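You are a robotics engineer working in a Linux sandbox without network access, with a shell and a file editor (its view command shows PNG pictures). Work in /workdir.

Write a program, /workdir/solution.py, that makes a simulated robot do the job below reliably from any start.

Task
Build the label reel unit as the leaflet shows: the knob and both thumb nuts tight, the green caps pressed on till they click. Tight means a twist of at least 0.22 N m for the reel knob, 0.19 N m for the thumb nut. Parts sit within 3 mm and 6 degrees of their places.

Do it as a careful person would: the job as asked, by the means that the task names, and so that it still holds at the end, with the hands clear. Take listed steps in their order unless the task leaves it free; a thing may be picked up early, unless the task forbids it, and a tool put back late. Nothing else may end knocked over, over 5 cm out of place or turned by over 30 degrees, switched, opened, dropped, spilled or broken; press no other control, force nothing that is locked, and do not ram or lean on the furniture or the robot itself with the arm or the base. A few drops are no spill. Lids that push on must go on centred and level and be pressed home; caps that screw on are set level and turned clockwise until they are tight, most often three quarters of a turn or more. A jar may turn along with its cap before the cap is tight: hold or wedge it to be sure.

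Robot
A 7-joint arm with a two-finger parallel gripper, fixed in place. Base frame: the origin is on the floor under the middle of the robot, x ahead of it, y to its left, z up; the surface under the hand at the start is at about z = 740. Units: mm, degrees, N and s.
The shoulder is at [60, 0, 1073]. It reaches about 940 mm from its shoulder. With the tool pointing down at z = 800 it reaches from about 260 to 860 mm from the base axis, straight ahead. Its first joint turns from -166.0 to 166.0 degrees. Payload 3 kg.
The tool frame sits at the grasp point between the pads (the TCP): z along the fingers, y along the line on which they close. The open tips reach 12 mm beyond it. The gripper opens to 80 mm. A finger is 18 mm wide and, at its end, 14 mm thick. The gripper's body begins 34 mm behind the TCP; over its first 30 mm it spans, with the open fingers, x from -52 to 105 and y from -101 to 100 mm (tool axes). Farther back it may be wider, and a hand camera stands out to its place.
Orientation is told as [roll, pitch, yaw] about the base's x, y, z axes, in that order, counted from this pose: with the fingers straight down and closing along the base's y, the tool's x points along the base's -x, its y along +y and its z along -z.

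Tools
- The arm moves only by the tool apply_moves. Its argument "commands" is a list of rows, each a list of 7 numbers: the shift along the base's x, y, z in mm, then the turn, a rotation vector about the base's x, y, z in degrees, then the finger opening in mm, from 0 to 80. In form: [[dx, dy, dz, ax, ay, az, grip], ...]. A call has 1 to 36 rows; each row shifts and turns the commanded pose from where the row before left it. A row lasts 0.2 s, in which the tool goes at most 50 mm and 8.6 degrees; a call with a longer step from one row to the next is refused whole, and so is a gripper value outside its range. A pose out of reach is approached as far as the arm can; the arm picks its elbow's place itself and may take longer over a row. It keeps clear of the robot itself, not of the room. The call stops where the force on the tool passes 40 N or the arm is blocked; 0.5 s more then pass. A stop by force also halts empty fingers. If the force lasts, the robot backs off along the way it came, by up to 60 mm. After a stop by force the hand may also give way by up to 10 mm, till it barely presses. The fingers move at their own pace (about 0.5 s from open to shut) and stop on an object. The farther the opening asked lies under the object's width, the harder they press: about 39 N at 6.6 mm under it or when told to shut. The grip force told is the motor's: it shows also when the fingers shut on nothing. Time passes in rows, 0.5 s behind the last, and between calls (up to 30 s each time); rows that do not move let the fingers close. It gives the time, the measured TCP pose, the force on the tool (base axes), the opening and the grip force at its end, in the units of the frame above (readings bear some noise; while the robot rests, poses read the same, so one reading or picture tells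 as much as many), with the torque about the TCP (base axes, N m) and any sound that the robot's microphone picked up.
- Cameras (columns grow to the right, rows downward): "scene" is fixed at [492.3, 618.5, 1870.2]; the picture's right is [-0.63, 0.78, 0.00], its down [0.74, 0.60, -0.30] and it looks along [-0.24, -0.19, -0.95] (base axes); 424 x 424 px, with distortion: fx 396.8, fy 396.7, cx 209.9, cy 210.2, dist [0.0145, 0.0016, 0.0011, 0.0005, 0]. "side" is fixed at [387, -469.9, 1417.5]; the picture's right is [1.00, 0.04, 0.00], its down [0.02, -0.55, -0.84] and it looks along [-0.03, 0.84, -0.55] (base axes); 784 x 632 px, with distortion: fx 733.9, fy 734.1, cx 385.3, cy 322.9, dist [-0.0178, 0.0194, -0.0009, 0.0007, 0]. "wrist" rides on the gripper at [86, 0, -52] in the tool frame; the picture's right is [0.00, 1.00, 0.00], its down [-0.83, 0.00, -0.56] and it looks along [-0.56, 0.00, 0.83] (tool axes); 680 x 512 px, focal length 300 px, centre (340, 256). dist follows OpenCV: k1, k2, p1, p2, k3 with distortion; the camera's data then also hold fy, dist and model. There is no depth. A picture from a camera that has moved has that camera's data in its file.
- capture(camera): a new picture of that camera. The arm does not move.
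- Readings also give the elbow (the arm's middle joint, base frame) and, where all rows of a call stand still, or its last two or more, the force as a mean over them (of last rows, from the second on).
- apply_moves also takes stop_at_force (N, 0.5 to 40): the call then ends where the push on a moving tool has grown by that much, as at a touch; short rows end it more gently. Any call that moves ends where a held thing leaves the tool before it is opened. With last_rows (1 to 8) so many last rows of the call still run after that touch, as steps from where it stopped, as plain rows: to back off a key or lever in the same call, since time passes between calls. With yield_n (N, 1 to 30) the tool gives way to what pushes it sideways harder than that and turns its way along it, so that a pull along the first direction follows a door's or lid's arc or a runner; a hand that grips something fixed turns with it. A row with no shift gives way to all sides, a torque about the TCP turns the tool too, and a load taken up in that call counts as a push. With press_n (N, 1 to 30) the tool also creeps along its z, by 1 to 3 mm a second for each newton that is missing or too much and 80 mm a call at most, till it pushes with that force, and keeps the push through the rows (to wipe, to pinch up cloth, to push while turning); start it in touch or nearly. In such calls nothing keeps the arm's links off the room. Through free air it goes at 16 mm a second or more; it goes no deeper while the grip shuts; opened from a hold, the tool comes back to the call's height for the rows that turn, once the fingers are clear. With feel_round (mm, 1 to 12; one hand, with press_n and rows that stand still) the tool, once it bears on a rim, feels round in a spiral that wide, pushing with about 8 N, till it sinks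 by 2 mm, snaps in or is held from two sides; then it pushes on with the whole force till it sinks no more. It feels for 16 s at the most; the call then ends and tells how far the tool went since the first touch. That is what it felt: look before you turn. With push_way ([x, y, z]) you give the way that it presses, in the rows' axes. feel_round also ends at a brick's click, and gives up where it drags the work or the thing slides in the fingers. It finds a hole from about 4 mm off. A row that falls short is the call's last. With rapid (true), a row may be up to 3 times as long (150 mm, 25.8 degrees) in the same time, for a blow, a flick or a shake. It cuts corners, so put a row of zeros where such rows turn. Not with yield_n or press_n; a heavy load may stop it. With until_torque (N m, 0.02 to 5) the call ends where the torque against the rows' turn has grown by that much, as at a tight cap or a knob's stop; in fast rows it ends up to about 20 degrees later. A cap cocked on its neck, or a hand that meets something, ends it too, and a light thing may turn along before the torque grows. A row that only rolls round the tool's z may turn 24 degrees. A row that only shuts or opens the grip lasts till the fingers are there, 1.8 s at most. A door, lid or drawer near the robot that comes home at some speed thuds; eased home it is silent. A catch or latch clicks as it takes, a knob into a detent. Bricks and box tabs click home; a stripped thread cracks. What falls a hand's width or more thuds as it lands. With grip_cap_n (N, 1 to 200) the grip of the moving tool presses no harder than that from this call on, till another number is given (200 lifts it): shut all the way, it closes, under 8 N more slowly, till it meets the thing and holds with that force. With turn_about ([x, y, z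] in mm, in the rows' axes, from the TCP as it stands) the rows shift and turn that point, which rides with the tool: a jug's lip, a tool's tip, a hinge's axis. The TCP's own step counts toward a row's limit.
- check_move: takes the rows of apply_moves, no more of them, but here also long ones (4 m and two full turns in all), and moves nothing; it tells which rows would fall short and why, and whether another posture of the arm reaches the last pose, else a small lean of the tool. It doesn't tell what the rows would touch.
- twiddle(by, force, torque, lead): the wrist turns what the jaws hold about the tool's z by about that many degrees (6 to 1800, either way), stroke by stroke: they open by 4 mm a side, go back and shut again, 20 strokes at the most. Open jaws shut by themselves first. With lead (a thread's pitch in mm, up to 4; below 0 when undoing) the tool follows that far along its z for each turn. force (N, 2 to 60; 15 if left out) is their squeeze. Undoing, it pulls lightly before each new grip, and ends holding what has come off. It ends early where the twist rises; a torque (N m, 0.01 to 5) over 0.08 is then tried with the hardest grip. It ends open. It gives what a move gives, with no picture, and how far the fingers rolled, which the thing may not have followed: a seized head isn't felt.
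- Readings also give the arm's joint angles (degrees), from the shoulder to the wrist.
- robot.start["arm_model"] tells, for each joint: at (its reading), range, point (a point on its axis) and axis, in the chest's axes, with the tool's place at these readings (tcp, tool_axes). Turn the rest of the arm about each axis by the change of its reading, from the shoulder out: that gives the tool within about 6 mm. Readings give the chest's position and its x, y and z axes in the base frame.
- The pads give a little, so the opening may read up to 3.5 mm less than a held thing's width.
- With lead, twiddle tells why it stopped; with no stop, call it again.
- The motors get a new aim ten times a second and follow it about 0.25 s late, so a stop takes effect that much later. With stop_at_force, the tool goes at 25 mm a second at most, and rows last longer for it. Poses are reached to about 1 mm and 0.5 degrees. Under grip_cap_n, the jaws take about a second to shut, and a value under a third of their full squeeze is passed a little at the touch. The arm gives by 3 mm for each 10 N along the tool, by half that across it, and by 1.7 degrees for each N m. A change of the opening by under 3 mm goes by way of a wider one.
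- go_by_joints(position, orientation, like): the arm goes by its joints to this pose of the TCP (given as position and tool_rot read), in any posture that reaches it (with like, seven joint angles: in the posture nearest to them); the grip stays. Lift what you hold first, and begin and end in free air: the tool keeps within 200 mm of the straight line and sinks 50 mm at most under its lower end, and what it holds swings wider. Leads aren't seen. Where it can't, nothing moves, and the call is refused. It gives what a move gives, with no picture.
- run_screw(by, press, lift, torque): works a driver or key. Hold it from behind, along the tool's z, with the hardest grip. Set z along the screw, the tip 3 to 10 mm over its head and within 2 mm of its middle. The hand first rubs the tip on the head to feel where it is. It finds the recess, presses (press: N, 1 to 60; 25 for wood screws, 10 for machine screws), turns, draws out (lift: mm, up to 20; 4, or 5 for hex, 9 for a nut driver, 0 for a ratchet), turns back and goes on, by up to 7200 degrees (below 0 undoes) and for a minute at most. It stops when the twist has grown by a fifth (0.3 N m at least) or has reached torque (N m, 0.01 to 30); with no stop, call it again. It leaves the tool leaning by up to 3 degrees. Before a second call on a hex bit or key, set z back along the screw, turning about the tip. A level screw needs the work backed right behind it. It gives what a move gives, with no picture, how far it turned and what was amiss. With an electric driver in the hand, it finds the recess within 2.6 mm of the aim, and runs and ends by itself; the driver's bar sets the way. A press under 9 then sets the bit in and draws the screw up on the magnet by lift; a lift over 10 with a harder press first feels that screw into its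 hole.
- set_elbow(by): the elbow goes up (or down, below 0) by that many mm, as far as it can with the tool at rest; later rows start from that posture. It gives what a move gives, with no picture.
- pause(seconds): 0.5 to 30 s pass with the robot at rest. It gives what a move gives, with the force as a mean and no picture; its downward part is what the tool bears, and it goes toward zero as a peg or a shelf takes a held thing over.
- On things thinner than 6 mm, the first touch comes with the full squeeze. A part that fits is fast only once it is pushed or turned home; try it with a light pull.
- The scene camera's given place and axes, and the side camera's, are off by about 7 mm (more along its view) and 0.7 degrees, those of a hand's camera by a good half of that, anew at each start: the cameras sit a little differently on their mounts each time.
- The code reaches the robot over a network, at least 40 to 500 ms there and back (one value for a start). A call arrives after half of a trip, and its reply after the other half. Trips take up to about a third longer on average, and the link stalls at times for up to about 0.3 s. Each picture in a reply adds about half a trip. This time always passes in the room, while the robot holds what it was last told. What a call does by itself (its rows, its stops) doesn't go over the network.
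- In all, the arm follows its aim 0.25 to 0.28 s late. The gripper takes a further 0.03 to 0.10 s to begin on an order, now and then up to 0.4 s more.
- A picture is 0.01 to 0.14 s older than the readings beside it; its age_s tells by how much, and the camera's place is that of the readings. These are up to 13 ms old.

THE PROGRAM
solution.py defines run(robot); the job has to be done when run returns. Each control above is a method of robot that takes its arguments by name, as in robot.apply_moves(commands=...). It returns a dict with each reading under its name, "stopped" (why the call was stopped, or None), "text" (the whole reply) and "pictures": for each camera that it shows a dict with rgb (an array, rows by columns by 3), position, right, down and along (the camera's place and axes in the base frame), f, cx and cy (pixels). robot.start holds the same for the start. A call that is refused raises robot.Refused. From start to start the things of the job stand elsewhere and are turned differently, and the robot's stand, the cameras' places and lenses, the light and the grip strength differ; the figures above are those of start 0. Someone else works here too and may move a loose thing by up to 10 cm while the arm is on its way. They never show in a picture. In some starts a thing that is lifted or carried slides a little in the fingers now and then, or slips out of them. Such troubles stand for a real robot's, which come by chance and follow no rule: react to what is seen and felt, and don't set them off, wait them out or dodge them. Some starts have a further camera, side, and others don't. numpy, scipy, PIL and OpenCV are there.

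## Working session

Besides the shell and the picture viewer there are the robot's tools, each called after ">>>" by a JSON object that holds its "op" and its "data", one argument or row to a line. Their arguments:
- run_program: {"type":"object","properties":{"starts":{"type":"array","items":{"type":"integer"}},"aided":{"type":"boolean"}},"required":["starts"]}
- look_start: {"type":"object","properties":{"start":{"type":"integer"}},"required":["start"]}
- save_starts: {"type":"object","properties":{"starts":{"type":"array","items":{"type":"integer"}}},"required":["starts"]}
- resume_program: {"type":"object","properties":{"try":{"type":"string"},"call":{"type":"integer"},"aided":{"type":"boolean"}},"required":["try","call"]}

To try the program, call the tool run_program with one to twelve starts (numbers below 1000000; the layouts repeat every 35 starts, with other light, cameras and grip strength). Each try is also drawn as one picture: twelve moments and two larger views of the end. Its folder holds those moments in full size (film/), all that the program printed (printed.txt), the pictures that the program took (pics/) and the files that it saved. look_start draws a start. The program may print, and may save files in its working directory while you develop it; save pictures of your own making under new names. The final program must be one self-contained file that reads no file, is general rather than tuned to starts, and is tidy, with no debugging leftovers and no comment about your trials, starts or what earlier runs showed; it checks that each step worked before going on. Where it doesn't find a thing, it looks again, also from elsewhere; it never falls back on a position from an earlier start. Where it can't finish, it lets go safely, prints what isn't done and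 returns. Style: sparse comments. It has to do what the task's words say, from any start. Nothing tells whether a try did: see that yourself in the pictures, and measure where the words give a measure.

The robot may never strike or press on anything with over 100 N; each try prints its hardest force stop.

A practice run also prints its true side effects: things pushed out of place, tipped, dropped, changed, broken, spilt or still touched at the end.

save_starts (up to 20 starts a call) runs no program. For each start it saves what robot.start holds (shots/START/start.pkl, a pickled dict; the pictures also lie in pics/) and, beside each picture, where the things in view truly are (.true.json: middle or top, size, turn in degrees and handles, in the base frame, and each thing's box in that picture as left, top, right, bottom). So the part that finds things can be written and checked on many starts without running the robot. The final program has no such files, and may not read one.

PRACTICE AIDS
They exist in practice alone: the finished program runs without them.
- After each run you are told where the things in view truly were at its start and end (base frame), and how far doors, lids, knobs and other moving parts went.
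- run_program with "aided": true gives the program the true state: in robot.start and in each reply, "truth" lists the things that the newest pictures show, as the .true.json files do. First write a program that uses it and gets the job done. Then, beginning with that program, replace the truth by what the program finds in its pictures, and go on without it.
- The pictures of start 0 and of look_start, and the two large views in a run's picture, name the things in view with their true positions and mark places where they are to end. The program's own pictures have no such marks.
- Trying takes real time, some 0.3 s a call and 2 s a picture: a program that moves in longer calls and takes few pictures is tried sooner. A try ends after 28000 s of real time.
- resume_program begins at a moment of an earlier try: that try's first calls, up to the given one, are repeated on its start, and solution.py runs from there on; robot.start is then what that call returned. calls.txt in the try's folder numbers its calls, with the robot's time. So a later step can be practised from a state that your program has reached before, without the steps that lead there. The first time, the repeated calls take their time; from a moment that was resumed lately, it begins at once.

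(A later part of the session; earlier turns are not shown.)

View /workdir/dev/scenes0.png

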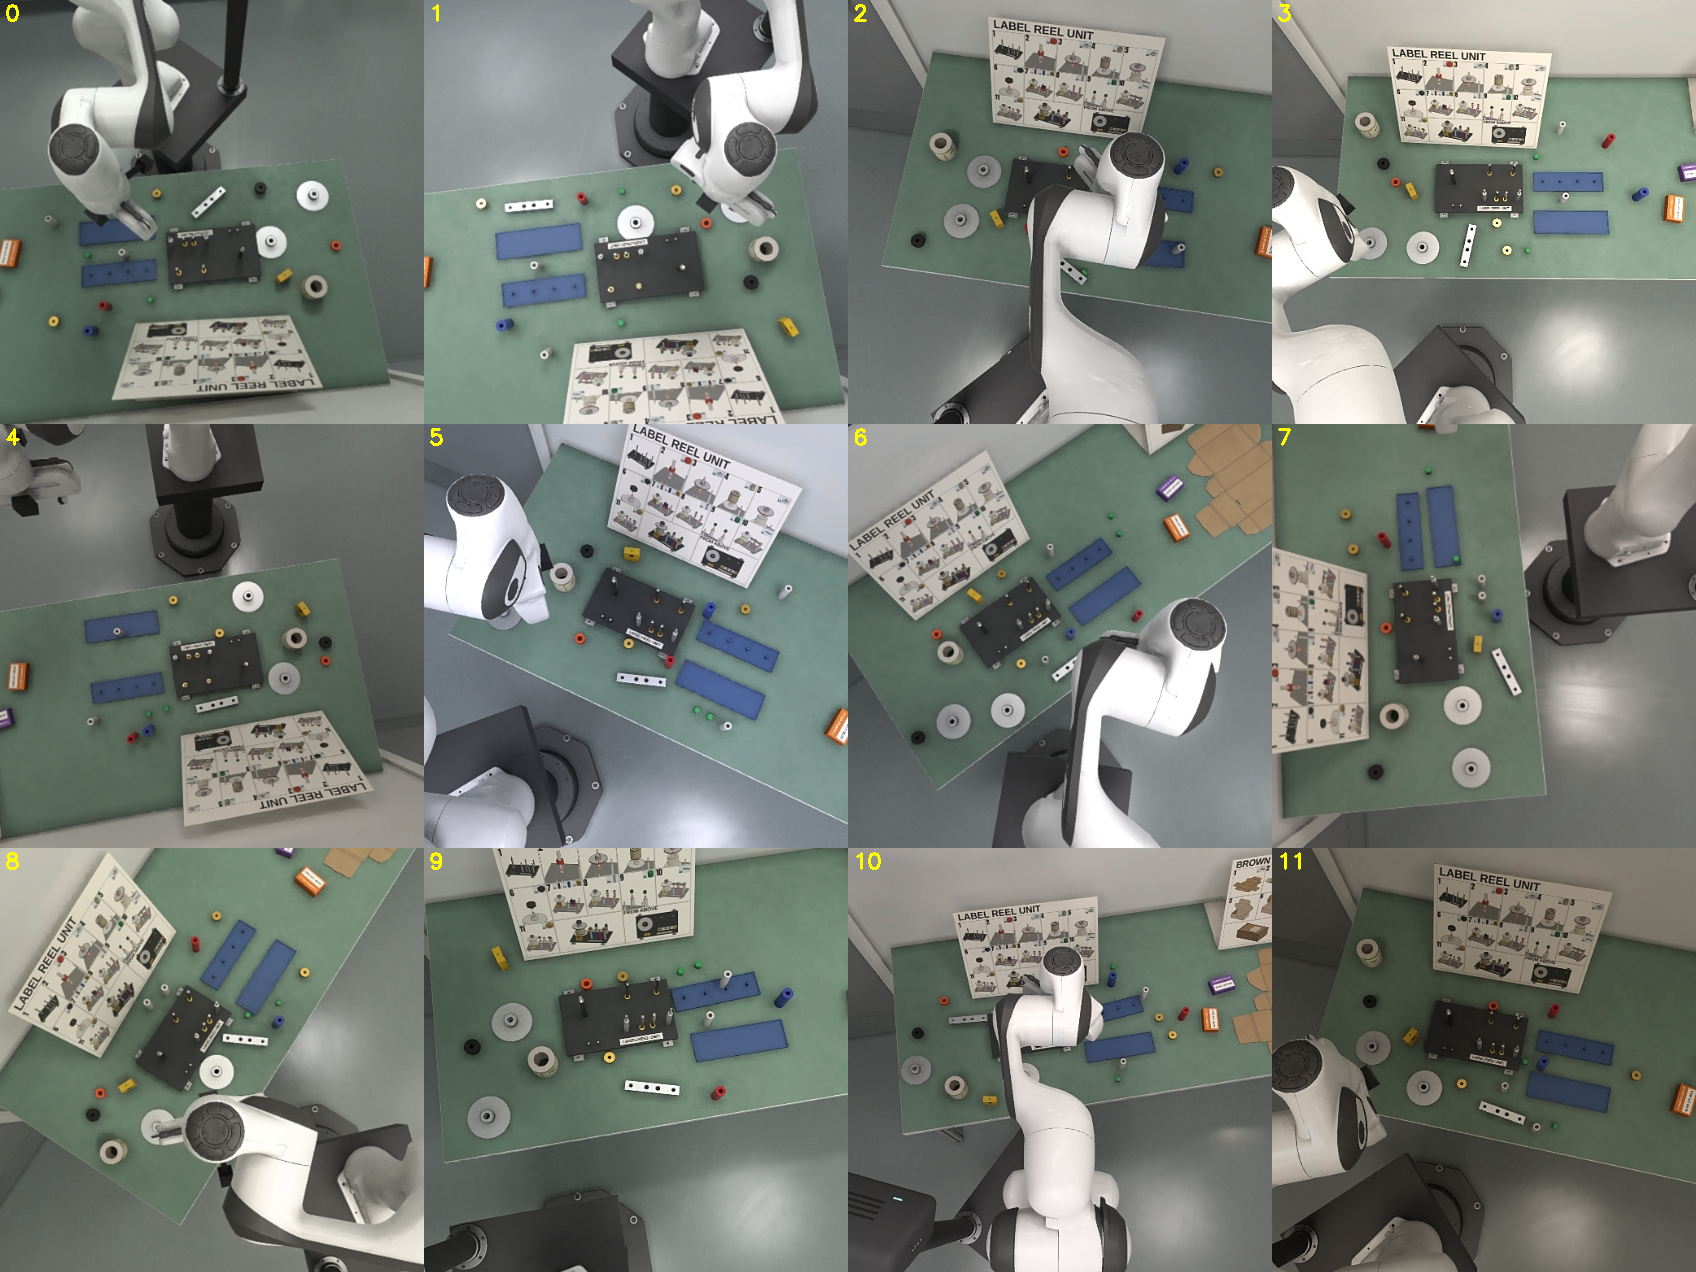

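View /workdir/dev/scenes1.png

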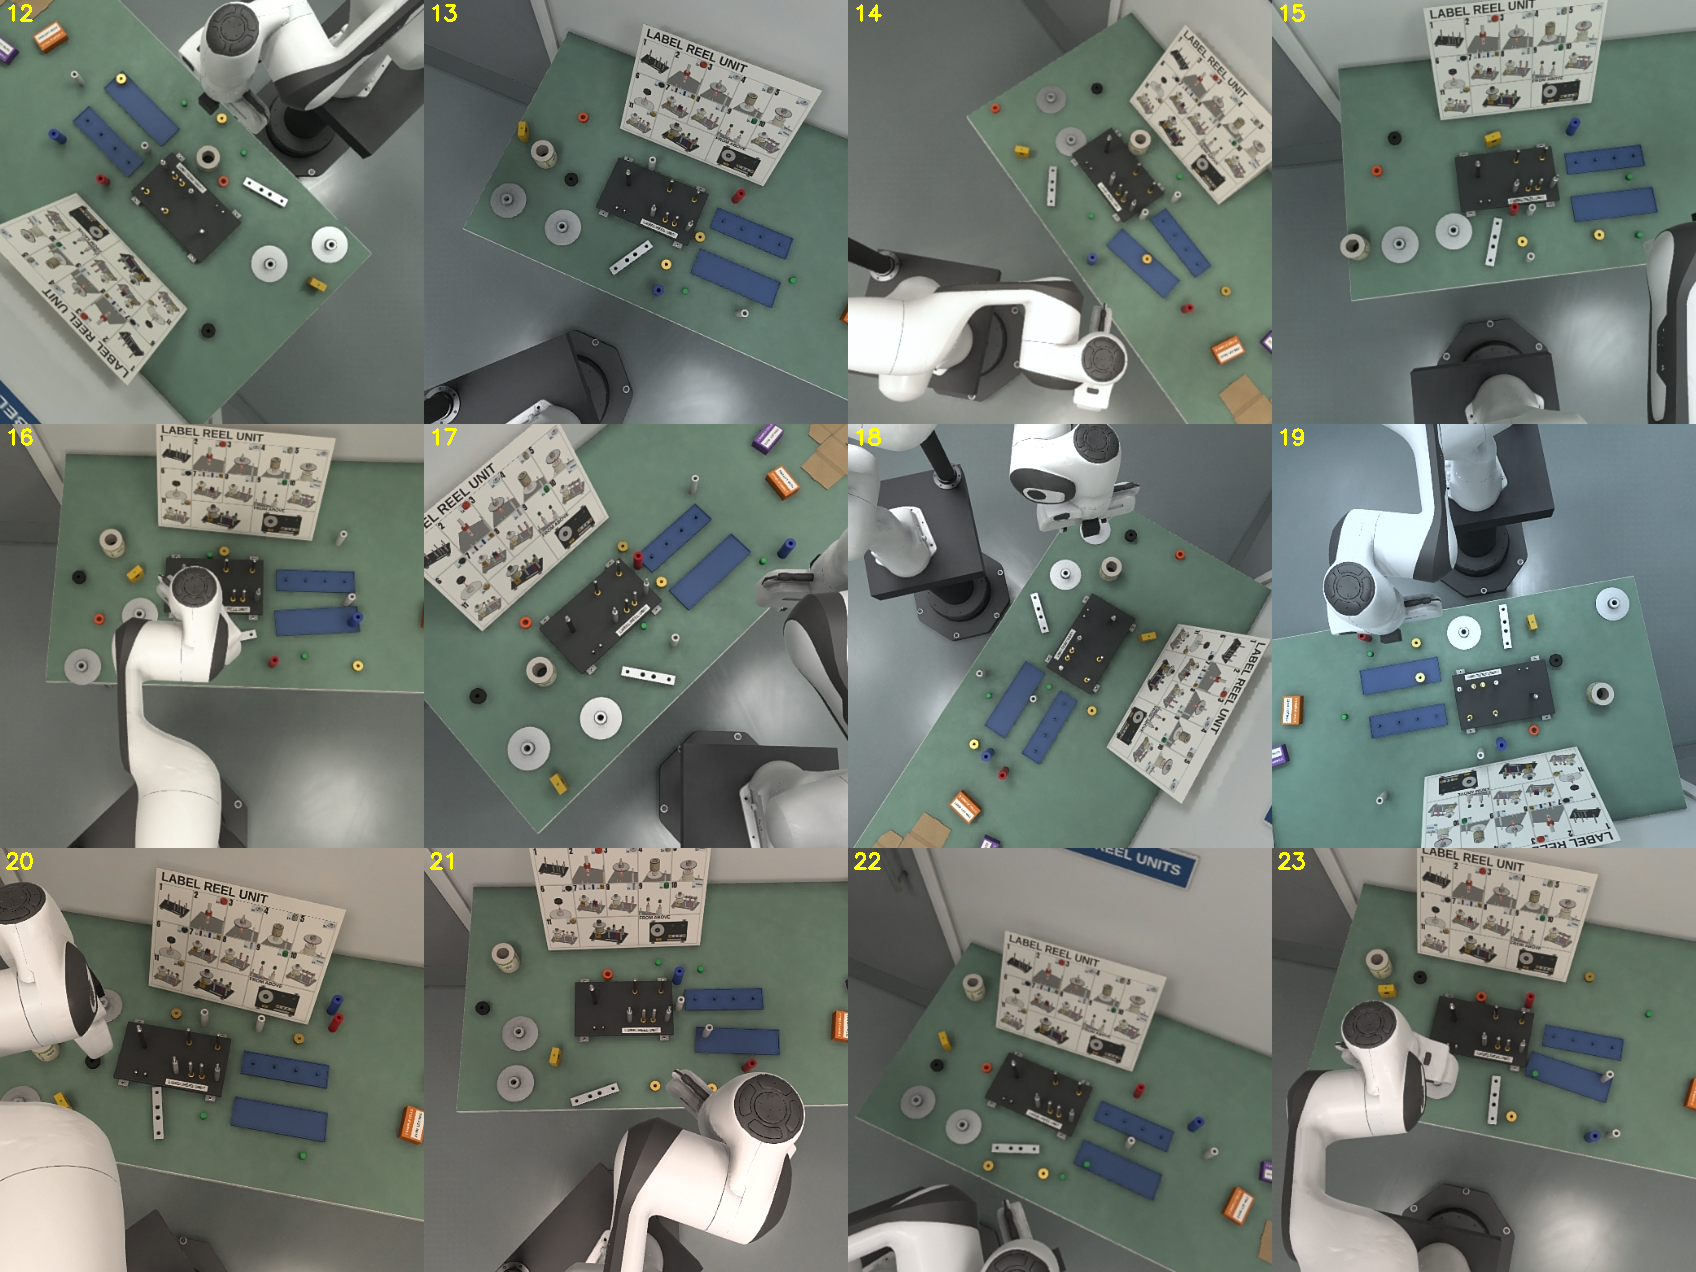

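View /workdir/dev/scenes2.png

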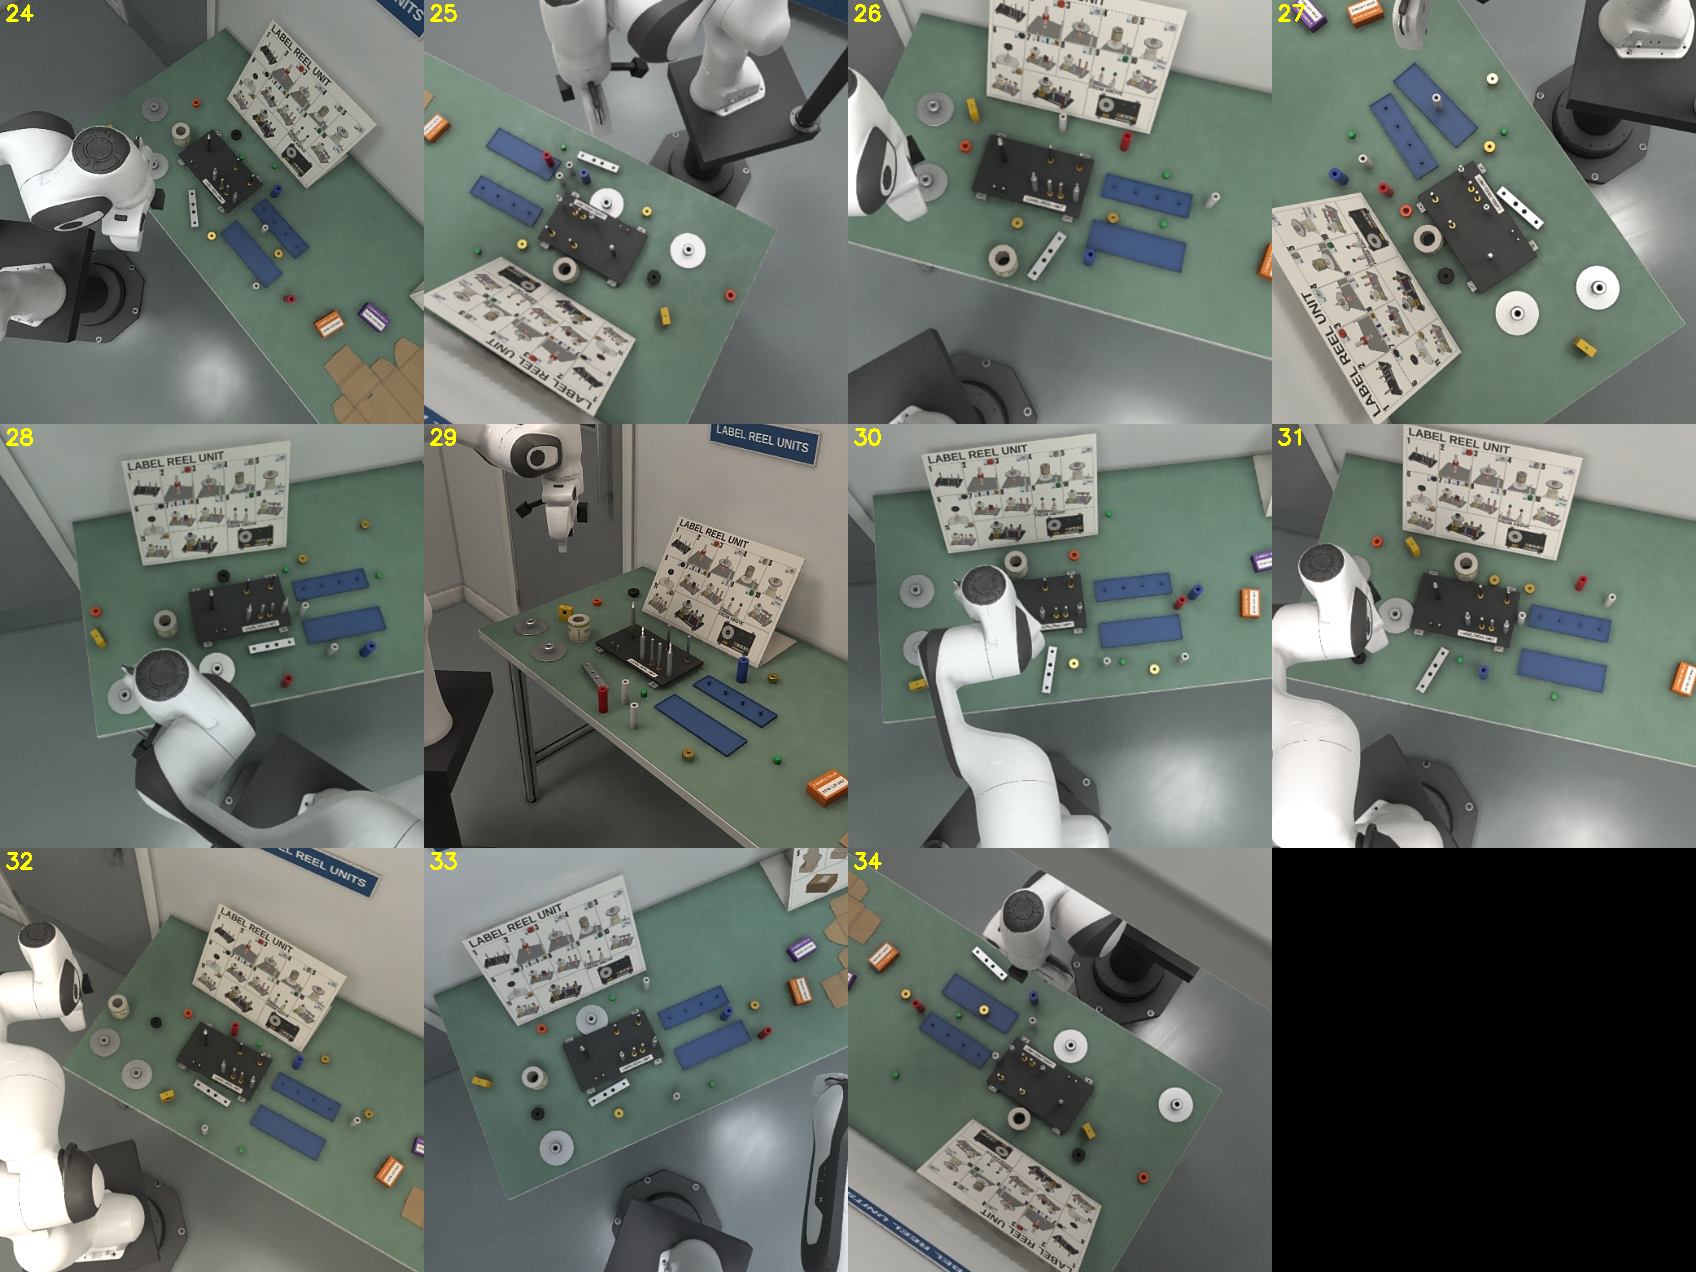

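```bash
cd /workdir; cat > dev/truth.py <<'E'
import json, numpy as np
def truth(i):
    out=[]
    for c in ['scene','wrist','side']:
        try: t=json.load(open(f'/workdir/shots/{i}/pics/000_{c}.true.json'))['things']
        except FileNotFoundError: continue
        for x in t:
            if not any(o['name']==x['name'] and o.get('centre')==x.get('centre') for o in out): out.append(x)
    return out
E
python3 -c "
import sys; sys.path.insert(0,'dev')
from truth import *
import collections
S=collections.defaultdict(set)
for i in range(35):
    t=truth(i)
    for x in t: S[x['name']].add((tuple(x['size']),x['tilt'],tuple(x['foot_top_z']),tuple(x.keys())))
    r=[np.hypot(x['centre'][0]-60,x['centre'][1]) for x in t]
    a=[np.degrees(np.arctan2(x['centre'][1],x['centre'][0]-60)) for x in t]
    print(i,len(t),round(min(r)),round(max(r)),round(min(a)),round(max(a)),[ (x['centre'],x['yaw']) for x in t if 'tray' in x['name']])
for k,v in S.items():
    print(k)
    for a in sorted(v): print('   ',a[:3])
"
```

```text
0 16 323 773 8 97 [([436.0, 221.0, 744.0], -45.0)]
1 15 387 851 -12 60 []
2 16 366 781 19 95 [([471.0, 212.0, 744.0], -41.0)]
3 15 450 877 5 76 []
4 16 461 871 -30 25 [([556.0, -292.0, 744.0], -91.0)]
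5 15 440 877 -1 74 []
6 15 319 844 -9 77 []
7 16 369 856 -24 54 [([499.0, -56.0, 744.0], -88.0)]
8 15 475 828 4 73 []
9 15 459 813 47 109 []
10 16 351 762 0 86 [([542.0, 115.0, 744.0], -45.0)]
11 15 407 798 4 71 []
12 16 345 771 -42 41 [([514.0, -302.0, 744.0], -90.0)]
13 15 421 817 10 83 []
14 15 459 875 17 91 []
15 16 356 731 -48 38 [([514.0, -352.0, 744.0], -90.0)]
16 15 508 890 4 79 []
17 16 391 760 -3 89 [([577.0, 150.0, 744.0], -45.0)]
18 15 440 836 9 85 []
19 16 420 899 -44 38 [([564.0, -302.0, 744.0], -90.0)]
20 15 447 872 16 93 []
21 15 403 830 11 80 []
22 15 344 828 2 72 []
23 15 409 847 -41 32 []
24 15 527 836 4 78 []
25 15 418 828 7 75 []
26 15 404 801 11 78 []
27 16 357 770 35 93 [([468.0, 294.0, 744.0], -35.0)]
28 15 347 820 18 94 []
29 15 395 845 -6 70 []
30 15 398 860 -2 81 []
31 15 402 777 8 72 []
32 15 363 806 7 81 []
33 15 449 788 2 72 []
34 16 433 866 -37 39 [([564.0, -252.0, 744.0], -90.0)]
spacer collar
    ((26.0, 26.0, 14.0), 0, (740.0, 754.0))
    ((26.0, 26.0, 14.0), 0, (740.0, 754.0))
reel flange
    ((96.0, 96.0, 22.0), 0, (740.0, 762.0))
    ((96.0, 96.0, 22.0), 0, (740.0, 762.0))
small label roll
    ((59.0, 59.0, 60.0), 0, (740.0, 800.0))
label sensor
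    ((40.0, 18.0, 46.0), 0, (740.0, 786.0))
    ((40.0, 18.0, 46.0), 0, (740.0, 786.0))
drive roller
    ((26.0, 26.0, 64.0), 0, (740.0, 804.0))
    ((26.0, 26.0, 64.0), 0, (745.0, 809.0))
pressure roller
    ((22.0, 22.0, 64.0), 0, (740.0, 804.0))
    ((22.0, 22.0, 64.0), 0, (745.0, 809.0))
guide roller
    ((18.0, 18.0, 64.0), 0, (740.0, 804.0))
    ((18.0, 18.0, 64.0), 0, (740.0, 804.0))
    ((18.0, 18.0, 64.0), 0, (745.0, 809.0))
bearing bar
    ((124.0, 22.0, 14.0), 0, (740.0, 754.0))
reel knob
    ((36.0, 36.0, 21.0), 0, (740.0, 761.0))
    ((36.0, 36.0, 21.0), 0, (740.0, 761.0))
thumb nut
    ((26.0, 26.0, 17.0), 0, (740.0, 757.0))
    ((26.0, 26.0, 17.0), 0, (740.0, 757.0))
    ((26.0, 26.0, 17.0), 0, (745.0, 762.0))
    ((26.0, 26.0, 17.0), 11, (739.0, 760.0))
shaft cap
    ((16.0, 16.0, 16.0), 0, (740.0, 756.0))
    ((16.0, 16.0, 16.0), 0, (740.0, 756.0))
    ((16.0, 16.0, 16.0), 0, (745.0, 761.0))
    ((16.0, 16.0, 16.0), 90, (737.0, 759.0))
small parts tray
    ((220.0, 70.0, 8.0), 0, (740.0, 748.0))
```

```bash
cd /workdir; python3 -c "
import sys; sys.path.insert(0,'dev')
from truth import *
import collections
for i in range(35):
    t=truth(i)
    for x in t:
        if x['tilt']!=0 or x['foot_top_z'][0]!=740: print(i,x)
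        if set(x.keys())-{'name','centre','size','yaw','tilt','foot_top_z','box'}: print(i,x)
" | head -60
cat > solution.py <<'E'
import numpy as np, pickle
from scipy.spatial.transform import Rotation as Rot
R0=np.diag([-1.,1,-1])
def Rof(r): return Rot.from_euler('xyz',r['tool_rot'],degrees=True).as_matrix()@R0
def run(robot):
    st={'r':robot.start}
    def go(p,R,g=80):
        r=st['r']; p0=np.array(r['position']); Ra=Rof(r)
        d=np.array(p)-p0; w=Rot.from_matrix(R@Ra.T).as_rotvec(degrees=True)
        n=int(max(1,np.ceil(np.linalg.norm(d)/45),np.ceil(np.linalg.norm(w)/8)))
        st['r']=robot.apply_moves(commands=[list(d/n)+list(w/n)+[g]]*n)
        print(st['r']['text'], list(st['r'].keys()), list(st['r']['pictures'].keys()))
    def tool(yaw,pitch): return Rot.from_euler('ZY',[yaw,pitch],degrees=True).as_matrix()@R0
    def cam(pc,yaw,pitch):
        R=tool(yaw,pitch); go(np.array(pc)-R@np.array([86,0,-52.]),R)
        c=robot.capture(camera='wrist'); print(c['text'],c.keys())
    u=np.array([np.cos(np.pi/4),np.sin(np.pi/4),0]); v=np.array([-u[1],u[0],0])
    O=np.array([325,465,740.])
    Z=np.array([0,0,1.])
    cam(O+u*20+Z*300,45,-15)
    for s in (-120,0,120):
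        cam(O+u*90+v*s+Z*290,45,-15)
    for s in (120,0,-120):
        cam(O+u*70+v*s+Z*210,45,-15)
    cam(O+Z*250,45,34)
    cam(O-u*130+Z*200,45,0)
    cam(O-u*200+Z*140,45,-20)
E
```

```text
2 {'name': 'guide roller', 'centre': [541.0, 164.0, 777.0], 'size': [18.0, 18.0, 64.0], 'yaw': -3.0, 'tilt': 0, 'foot_top_z': [745.0, 809.0], 'box': [324, 244, 337, 254]}
2 {'name': 'shaft cap', 'centre': [315.0, 262.0, 748.0], 'size': [16.0, 16.0, 16.0], 'yaw': -170.0, 'tilt': 90, 'foot_top_z': [737.0, 759.0], 'box': [233, 268, 241, 276]}
4 {'name': 'guide roller', 'centre': [578.0, -294.0, 777.0], 'size': [18.0, 18.0, 64.0], 'yaw': -87.0, 'tilt': 0, 'foot_top_z': [745.0, 809.0], 'box': [114, 204, 125, 213]}
7 {'name': 'shaft cap', 'centre': [473.0, 40.0, 753.0], 'size': [16.0, 16.0, 16.0], 'yaw': 161.0, 'tilt': 0, 'foot_top_z': [745.0, 761.0], 'box': [181, 131, 187, 139]}
9 {'name': 'guide roller', 'centre': [493.0, 657.0, 777.0], 'size': [18.0, 18.0, 64.0], 'yaw': 174.0, 'tilt': 0, 'foot_top_z': [745.0, 809.0], 'box': [294, 122, 307, 140]}
12 {'name': 'thumb nut', 'centre': [499.0, -392.0, 753.0], 'size': [26.0, 26.0, 17.0], 'yaw': -41.0, 'tilt': 0, 'foot_top_z': [745.0, 762.0], 'box': [116, 74, 127, 85]}
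14 {'name': 'thumb nut', 'centre': [574.0, 314.0, 753.0], 'size': [26.0, 26.0, 17.0], 'yaw': -140.0, 'tilt': 0, 'foot_top_z': [745.0, 762.0], 'box': [294, 254, 303, 264]}
16 {'name': 'drive roller', 'centre': [759.0, 129.0, 777.0], 'size': [26.0, 26.0, 64.0], 'yaw': -117.0, 'tilt': 0, 'foot_top_z': [745.0, 809.0], 'box': [347, 187, 363, 203]}
19 {'name': 'thumb nut', 'centre': [579.0, -246.0, 753.0], 'size': [26.0, 26.0, 17.0], 'yaw': 88.0, 'tilt': 0, 'foot_top_z': [745.0, 762.0], 'box': [143, 248, 154, 258]}
21 {'name': 'guide roller', 'centre': [590.0, 245.0, 777.0], 'size': [18.0, 18.0, 64.0], 'yaw': 103.0, 'tilt': 0, 'foot_top_z': [745.0, 809.0], 'box': [277, 176, 289, 190]}
22 {'name': 'shaft cap', 'centre': [577.0, 117.0, 753.0], 'size': [16.0, 16.0, 16.0], 'yaw': -179.0, 'tilt': 0, 'foot_top_z': [745.0, 761.0], 'box': [235, 313, 242, 320]}
23 {'name': 'guide roller', 'centre': [601.0, -316.0, 777.0], 'size': [18.0, 18.0, 64.0], 'yaw': 48.0, 'tilt': 0, 'foot_top_z': [745.0, 809.0], 'box': [328, 222, 342, 235]}
23 {'name': 'shaft cap', 'centre': [578.0, -139.0, 753.0], 'size': [16.0, 16.0, 16.0], 'yaw': 73.0, 'tilt': 0, 'foot_top_z': [745.0, 761.0], 'box': [259, 222, 266, 230]}
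25 {'name': 'pressure roller', 'centre': [588.0, 97.0, 777.0], 'size': [22.0, 22.0, 64.0], 'yaw': -91.0, 'tilt': 0, 'foot_top_z': [745.0, 809.0], 'box': [118, 151, 131, 167]}
26 {'name': 'thumb nut', 'centre': [633.0, 229.0, 750.0], 'size': [26.0, 26.0, 17.0], 'yaw': 46.0, 'tilt': 11, 'foot_top_z': [739.0, 760.0], 'box': [259, 212, 271, 225]}
27 {'name': 'guide roller', 'centre': [457.0, 300.0, 777.0], 'size': [18.0, 18.0, 64.0], 'yaw': -5.0, 'tilt': 0, 'foot_top_z': [745.0, 809.0], 'box': [160, 94, 171, 111]}
34 {'name': 'thumb nut', 'centre': [576.0, -228.0, 753.0], 'size': [26.0, 26.0, 17.0], 'yaw': 19.0, 'tilt': 0, 'foot_top_z': [745.0, 762.0], 'box': [131, 157, 141, 167]}
```

>>> {"op": "run_program", "data": {
  "starts": [0],
  "aided": true
}}

```text
start 0: the program ran to its end; ended at 26 s after 20 calls; force stops 0; side effects: none; picture: runs/003_start0/film.png
truly, at the start (base frame, mm): spacer collar middle [70.0, 741.0, 747.0], turned -79.0 degrees; reel flange middle [179.0, 589.0, 751.0], turned 164.0 degrees; reel flange middle [-16.0, 602.0, 751.0], turned 156.0 degrees; small label roll middle [214.0, 757.0, 770.0], turned -132.0 degrees; label sensor middle [239.0, 676.0, 763.0], turned -16.0 degrees; drive roller middle [681.0, 366.0, 772.0], turned 87.0 degrees; pressure roller middle [610.0, 351.0, 772.0], turned 142.0 degrees; guide roller middle [535.0, 69.0, 772.0], turned 48.0 degrees; guide roller middle [475.0, 294.0, 772.0], turned 50.0 degrees; bearing bar middle [200.0, 374.0, 747.0], turned 173.0 degrees; reel knob middle [68.0, 467.0, 750.0], turned -62.0 degrees; thumb nut middle [278.0, 238.0, 748.0], turned -53.0 degrees; thumb nut middle [729.0, 267.0, 748.0], turned -153.0 degrees; shaft cap middle [522.0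, 430.0, 748.0], turned 19.0 degrees; shaft cap middle [542.0, 209.0, 748.0], turned -158.0 degrees; small parts tray middle [436.0, 221.0, 744.0], turned -45.0 degrees
truly, at the end (base frame, mm): spacer collar middle [70.0, 741.0, 747.0], turned -79.0 degrees; reel flange middle [179.0, 589.0, 751.0], turned 164.0 degrees; reel flange middle [-16.0, 602.0, 751.0], turned 156.0 degrees; small label roll middle [214.0, 757.0, 770.0], turned -132.0 degrees; label sensor middle [239.0, 676.0, 763.0], turned -16.0 degrees; drive roller middle [681.0, 366.0, 772.0], turned 87.0 degrees; pressure roller middle [610.0, 351.0, 772.0], turned 142.0 degrees; guide roller middle [535.0, 69.0, 772.0], turned 48.0 degrees; guide roller middle [475.0, 294.0, 772.0], turned 50.0 degrees; bearing bar middle [200.0, 374.0, 747.0], turned 173.0 degrees; reel knob middle [68.0, 467.0, 750.0], turned -62.0 degrees; thumb nut middle [278.0, 238.0, 748.0], turned -53.0 degrees; thumb nut middle [729.0, 267.0, 748.0], turned -153.0 degrees; shaft cap middle [522.0, 430.0, 748.0], turned 19.0 degrees; shaft cap middle [542.0, 209.0, 748.0], turned -158.0 degrees; small parts tray middle [436.0, 221.0, 744.0], turned -45.0 degrees
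joints allow a turn about the tool's z of: [150.0, -240.0]
chest position: [0.0, -0.0, 1073.0]
chest axes: [[1.0, 0.0, 0.0001], [0.0, 1.0, 0.0], [-0.0001, 0.0, 1.0]] ['stopped', 'text', 't', 'position', 'tool_rot', 'force', 'moment', 'width', 'finger_force', 'joint angles', 'elbow', "joints allow a turn about the tool's z of", 'chest position', 'chest axes', 'truth', 'pictures'] []
taken dict_keys(['stopped', 'text', 'taken', 'truth', 'pictures'])
t: 20.3
position: [354.6, 495.5, 898.4]
tool_rot: [-0.4, 34.0, 44.9]
force: [0.3, -0.3, 1.0]
moment: [0.02, 0.02, -0.02]
width: 80.2
finger_force: 0.1
joint angles: [45.8, 37.9, 14.0, 88.7, -0.8, 87.5, 14.8]
elbow: [227.3, 200.0, 1272.9]
joints allow a turn about the tool's z of: [110.0, -250.0]
chest position: [0.1, -0.0, 1073.0]
chest axes: [[1.0, 0.0, 0.0], [0.0, 1.0, 0.0], [0.0, 0.0, 1.0]] ['stopped', 'text', 't', 'position', 'tool_rot', 'force', 'moment', 'width', 'finger_force', 'joint angles', 'elbow', "joints allow a turn about the tool's z of", 'chest position', 'chest axes', 'truth', 'pictures'] []
taken dict_keys(['stopped', 'text', 'taken', 'truth', 'pictures'])
t: 22.9
position: [295.7, 433.4, 888.6]
tool_rot: [0.1, -0.2, 44.8]
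force: [-0.6, 0.0, 0.1]
moment: [-0.01, 0.01, 0.03]
width: 80.2
finger_force: 0.1
joint angles: [45.7, 8.7, 15.4, 138.8, -4.1, 32.6, 19.6]
elbow: [131.4, 106.2, 1374.3]
joints allow a turn about the tool's z of: [100.0, -260.0]
chest position: [0.1, -0.0, 1073.0]
chest axes: [[1.0, 0.0, 0.0], [0.0, 1.0, 0.0], [0.0, 0.0, 1.0]] ['stopped', 'text', 't', 'position', 'tool_rot', 'force', 'moment', 'width', 'finger_force', 'joint angles', 'elbow', "joints allow a turn about the tool's z of", 'chest position', 'chest axes', 'truth', 'pictures'] []
taken dict_keys(['stopped', 'text', 'taken', 'truth', 'pictures'])
t: 25.4
position: [252.9, 393.2, 860.3]
tool_rot: [-0.2, -19.8, 45.1]
force: [1.0, 0.6, -0.2]
moment: [-0.01, -0.01, 0.04]
width: 80.2
finger_force: 0.0
joint angles: [58.8, 6.3, -3.9, 152.9, -67.4, 3.4, 76.7]
elbow: [125.2, 98.1, 1377.9]
joints allow a turn about the tool's z of: [40.0, -290.0]
chest position: [0.1, -0.0, 1073.0]
chest axes: [[1.0, 0.0, 0.0], [0.0, 1.0, 0.0], [0.0, 0.0, 1.0]] ['stopped', 'text', 't', 'position', 'tool_rot', 'force', 'moment', 'width', 'finger_force', 'joint angles', 'elbow', "joints allow a turn about the tool's z of", 'chest position', 'chest axes', 'truth', 'pictures'] []
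taken dict_keys(['stopped', 'text', 'taken', 'truth', 'pictures'])
```

```bash
cd /workdir; ls runs/003_start0 runs/003_start0/pics; cat runs/003_start0/calls.txt | cut -c1-200; head -40 runs/003_start0/printed.txt
```

```text
runs/003_start0:
calls.txt
film
film.png
pics
printed.txt
solution.py

runs/003_start0/pics:
000_scene.json
000_scene.png
000_side.json
000_side.png
000_wrist.json
000_wrist.png
002_wrist.json
002_wrist.png
004_wrist.json
004_wrist.png
007_wrist.json
007_wrist.png
009_wrist.json
009_wrist.png
011_wrist.json
011_wrist.png
014_wrist.json
014_wrist.png
016_wrist.json
016_wrist.png
019_wrist.json
019_wrist.png
021_wrist.json
021_wrist.png
023_wrist.json
023_wrist.png
1 2.0 s apply_moves
2 2.5 s capture
3 4.6 s apply_moves
4 5.0 s capture
5 6.7 s apply_moves
6 7.2 s capture
7 8.9 s apply_moves
8 9.4 s capture
9 11.2 s apply_moves
10 11.6 s capture
11 14.2 s apply_moves
12 14.6 s capture
13 16.4 s apply_moves
14 16.9 s capture
15 20.3 s apply_moves
16 20.7 s capture
17 22.9 s apply_moves
18 23.4 s capture
19 25.4 s apply_moves
20 25.9 s capture
t: 2.0
position: [408.3, 547.0, 1011.9]
tool_rot: [0.0, -14.8, 45.3]
force: [-0.5, 0.2, 0.0]
moment: [0.06, 0.03, -0.02]
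width: 80.2
finger_force: 0.1
joint angles: [47.5, 14.4, 11.0, 113.3, -9.5, 38.5, 19.2]
elbow: [157.2, 124.6, 1358.7]
joints allow a turn about the tool's z of: [100.0, -260.0]
chest position: [0.1, -0.1, 1073.0]
chest axes: [[1.0, 0.0, 0.0], [0.0, 1.0, 0.0001], [0.0, -0.0001, 1.0]] ['stopped', 'text', 't', 'position', 'tool_rot', 'force', 'moment', 'width', 'finger_force', 'joint angles', 'elbow', "joints allow a turn about the tool's z of", 'chest position', 'chest axes', 'truth', 'pictures'] []
taken dict_keys(['stopped', 'text', 'taken', 'truth', 'pictures'])
t: 4.6
position: [542.0, 512.5, 1002.5]
tool_rot: [0.2, -15.0, 44.8]
force: [-0.2, 0.4, 1.2]
moment: [-0.04, -0.04, -0.07]
width: 80.2
finger_force: 0.1
joint angles: [38.7, 23.9, 9.0, 100.9, -5.9, 40.7, 5.6]
elbow: [211.5, 137.7, 1328.0]
joints allow a turn about the tool's z of: [140.0, -240.0]
chest position: [0.0, -0.0, 1073.0]
chest axes: [[1.0, 0.0, 0.0001], [0.0, 1.0, 0.0], [-0.0001, 0.0, 1.0]] ['stopped', 'text', 't', 'position', 'tool_rot', 'force', 'moment', 'width', 'finger_force', 'joint angles', 'elbow', "joints allow a turn about the tool's z of", 'chest position', 'chest axes', 'truth', 'pictures'] []
taken dict_keys(['stopped', 'text', 'taken', 'truth', 'pictures'])
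t: 6.7
position: [456.5, 594.5, 1001.6]
tool_rot: [-0.1, -15.0, 44.7]
force: [0.6, -0.1, 0.6]
moment: [0.0, 0.04, 0.02]
width: 80.2
finger_force: 0.1
joint angles: [48.4, 26.0, 9.6, 97.5, -10.9, 42.5, 19.0]
elbow: [189.6, 170.5, 1318.9]
joints allow a turn about the tool's z of: [130.0, -250.0]
chest position: [0.1, -0.1, 1073.0]
chest axes: [[1.0, 0.0, 0.0], [0.0, 1.0, 0.0001], [0.0, -0.0001, 1.0]] ['stopped', 'text', 't', 'position', 'tool_rot', 'force', 'moment', 'width', 'finger_force', 'joint angles', 'elbow', "joints allow a turn about the tool's z of", 'chest position', 'chest axes', 'truth', 'pictures'] []
taken dict_keys(['stopped', 'text', 'taken', 'truth', 'pictures'])
t: 8.9
```

View /workdir/runs/003_start0/pics/007_wrist.png

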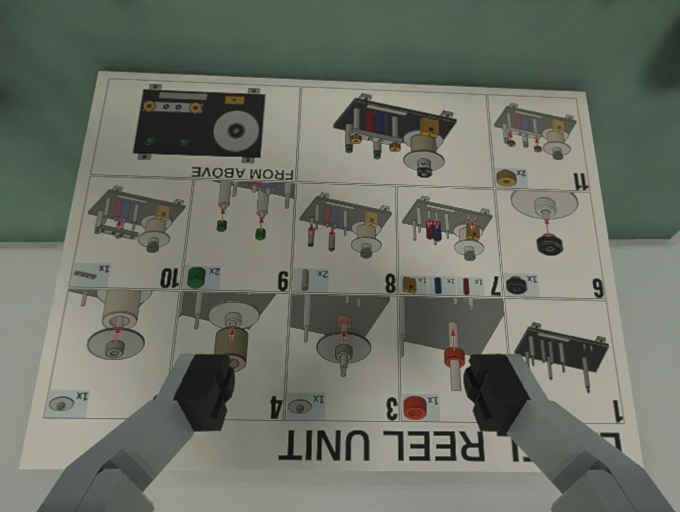

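View /workdir/runs/003_start0/pics/014_wrist.png

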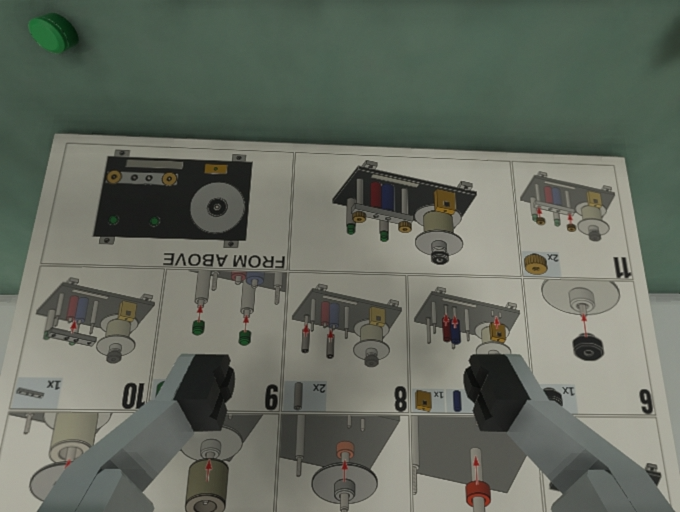

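View /workdir/runs/003_start0/film.png

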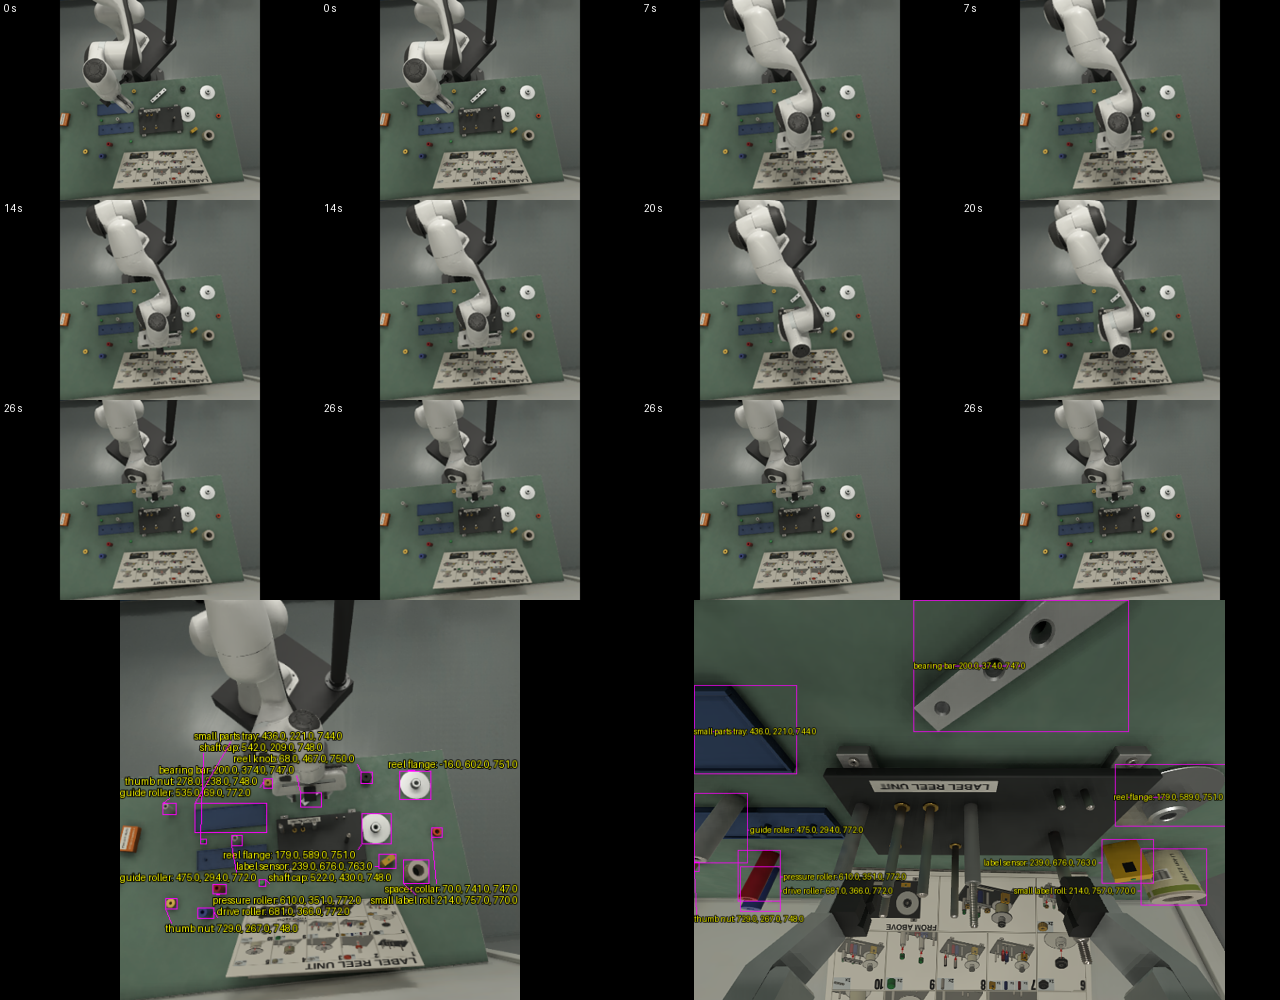

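```bash
cd /workdir; python3 -c "
import cv2,numpy as np
P='runs/003_start0/pics/%03d_wrist.png'
for n in (7,11,14,16,19,21,23):
    im=cv2.imread(P%n)[::-1,::-1]
    cv2.imwrite(f'dev/l{n}.png',cv2.resize(im,None,fx=2.3,fy=2.3,interpolation=cv2.INTER_CUBIC))
"
```

```text
(no output)
```

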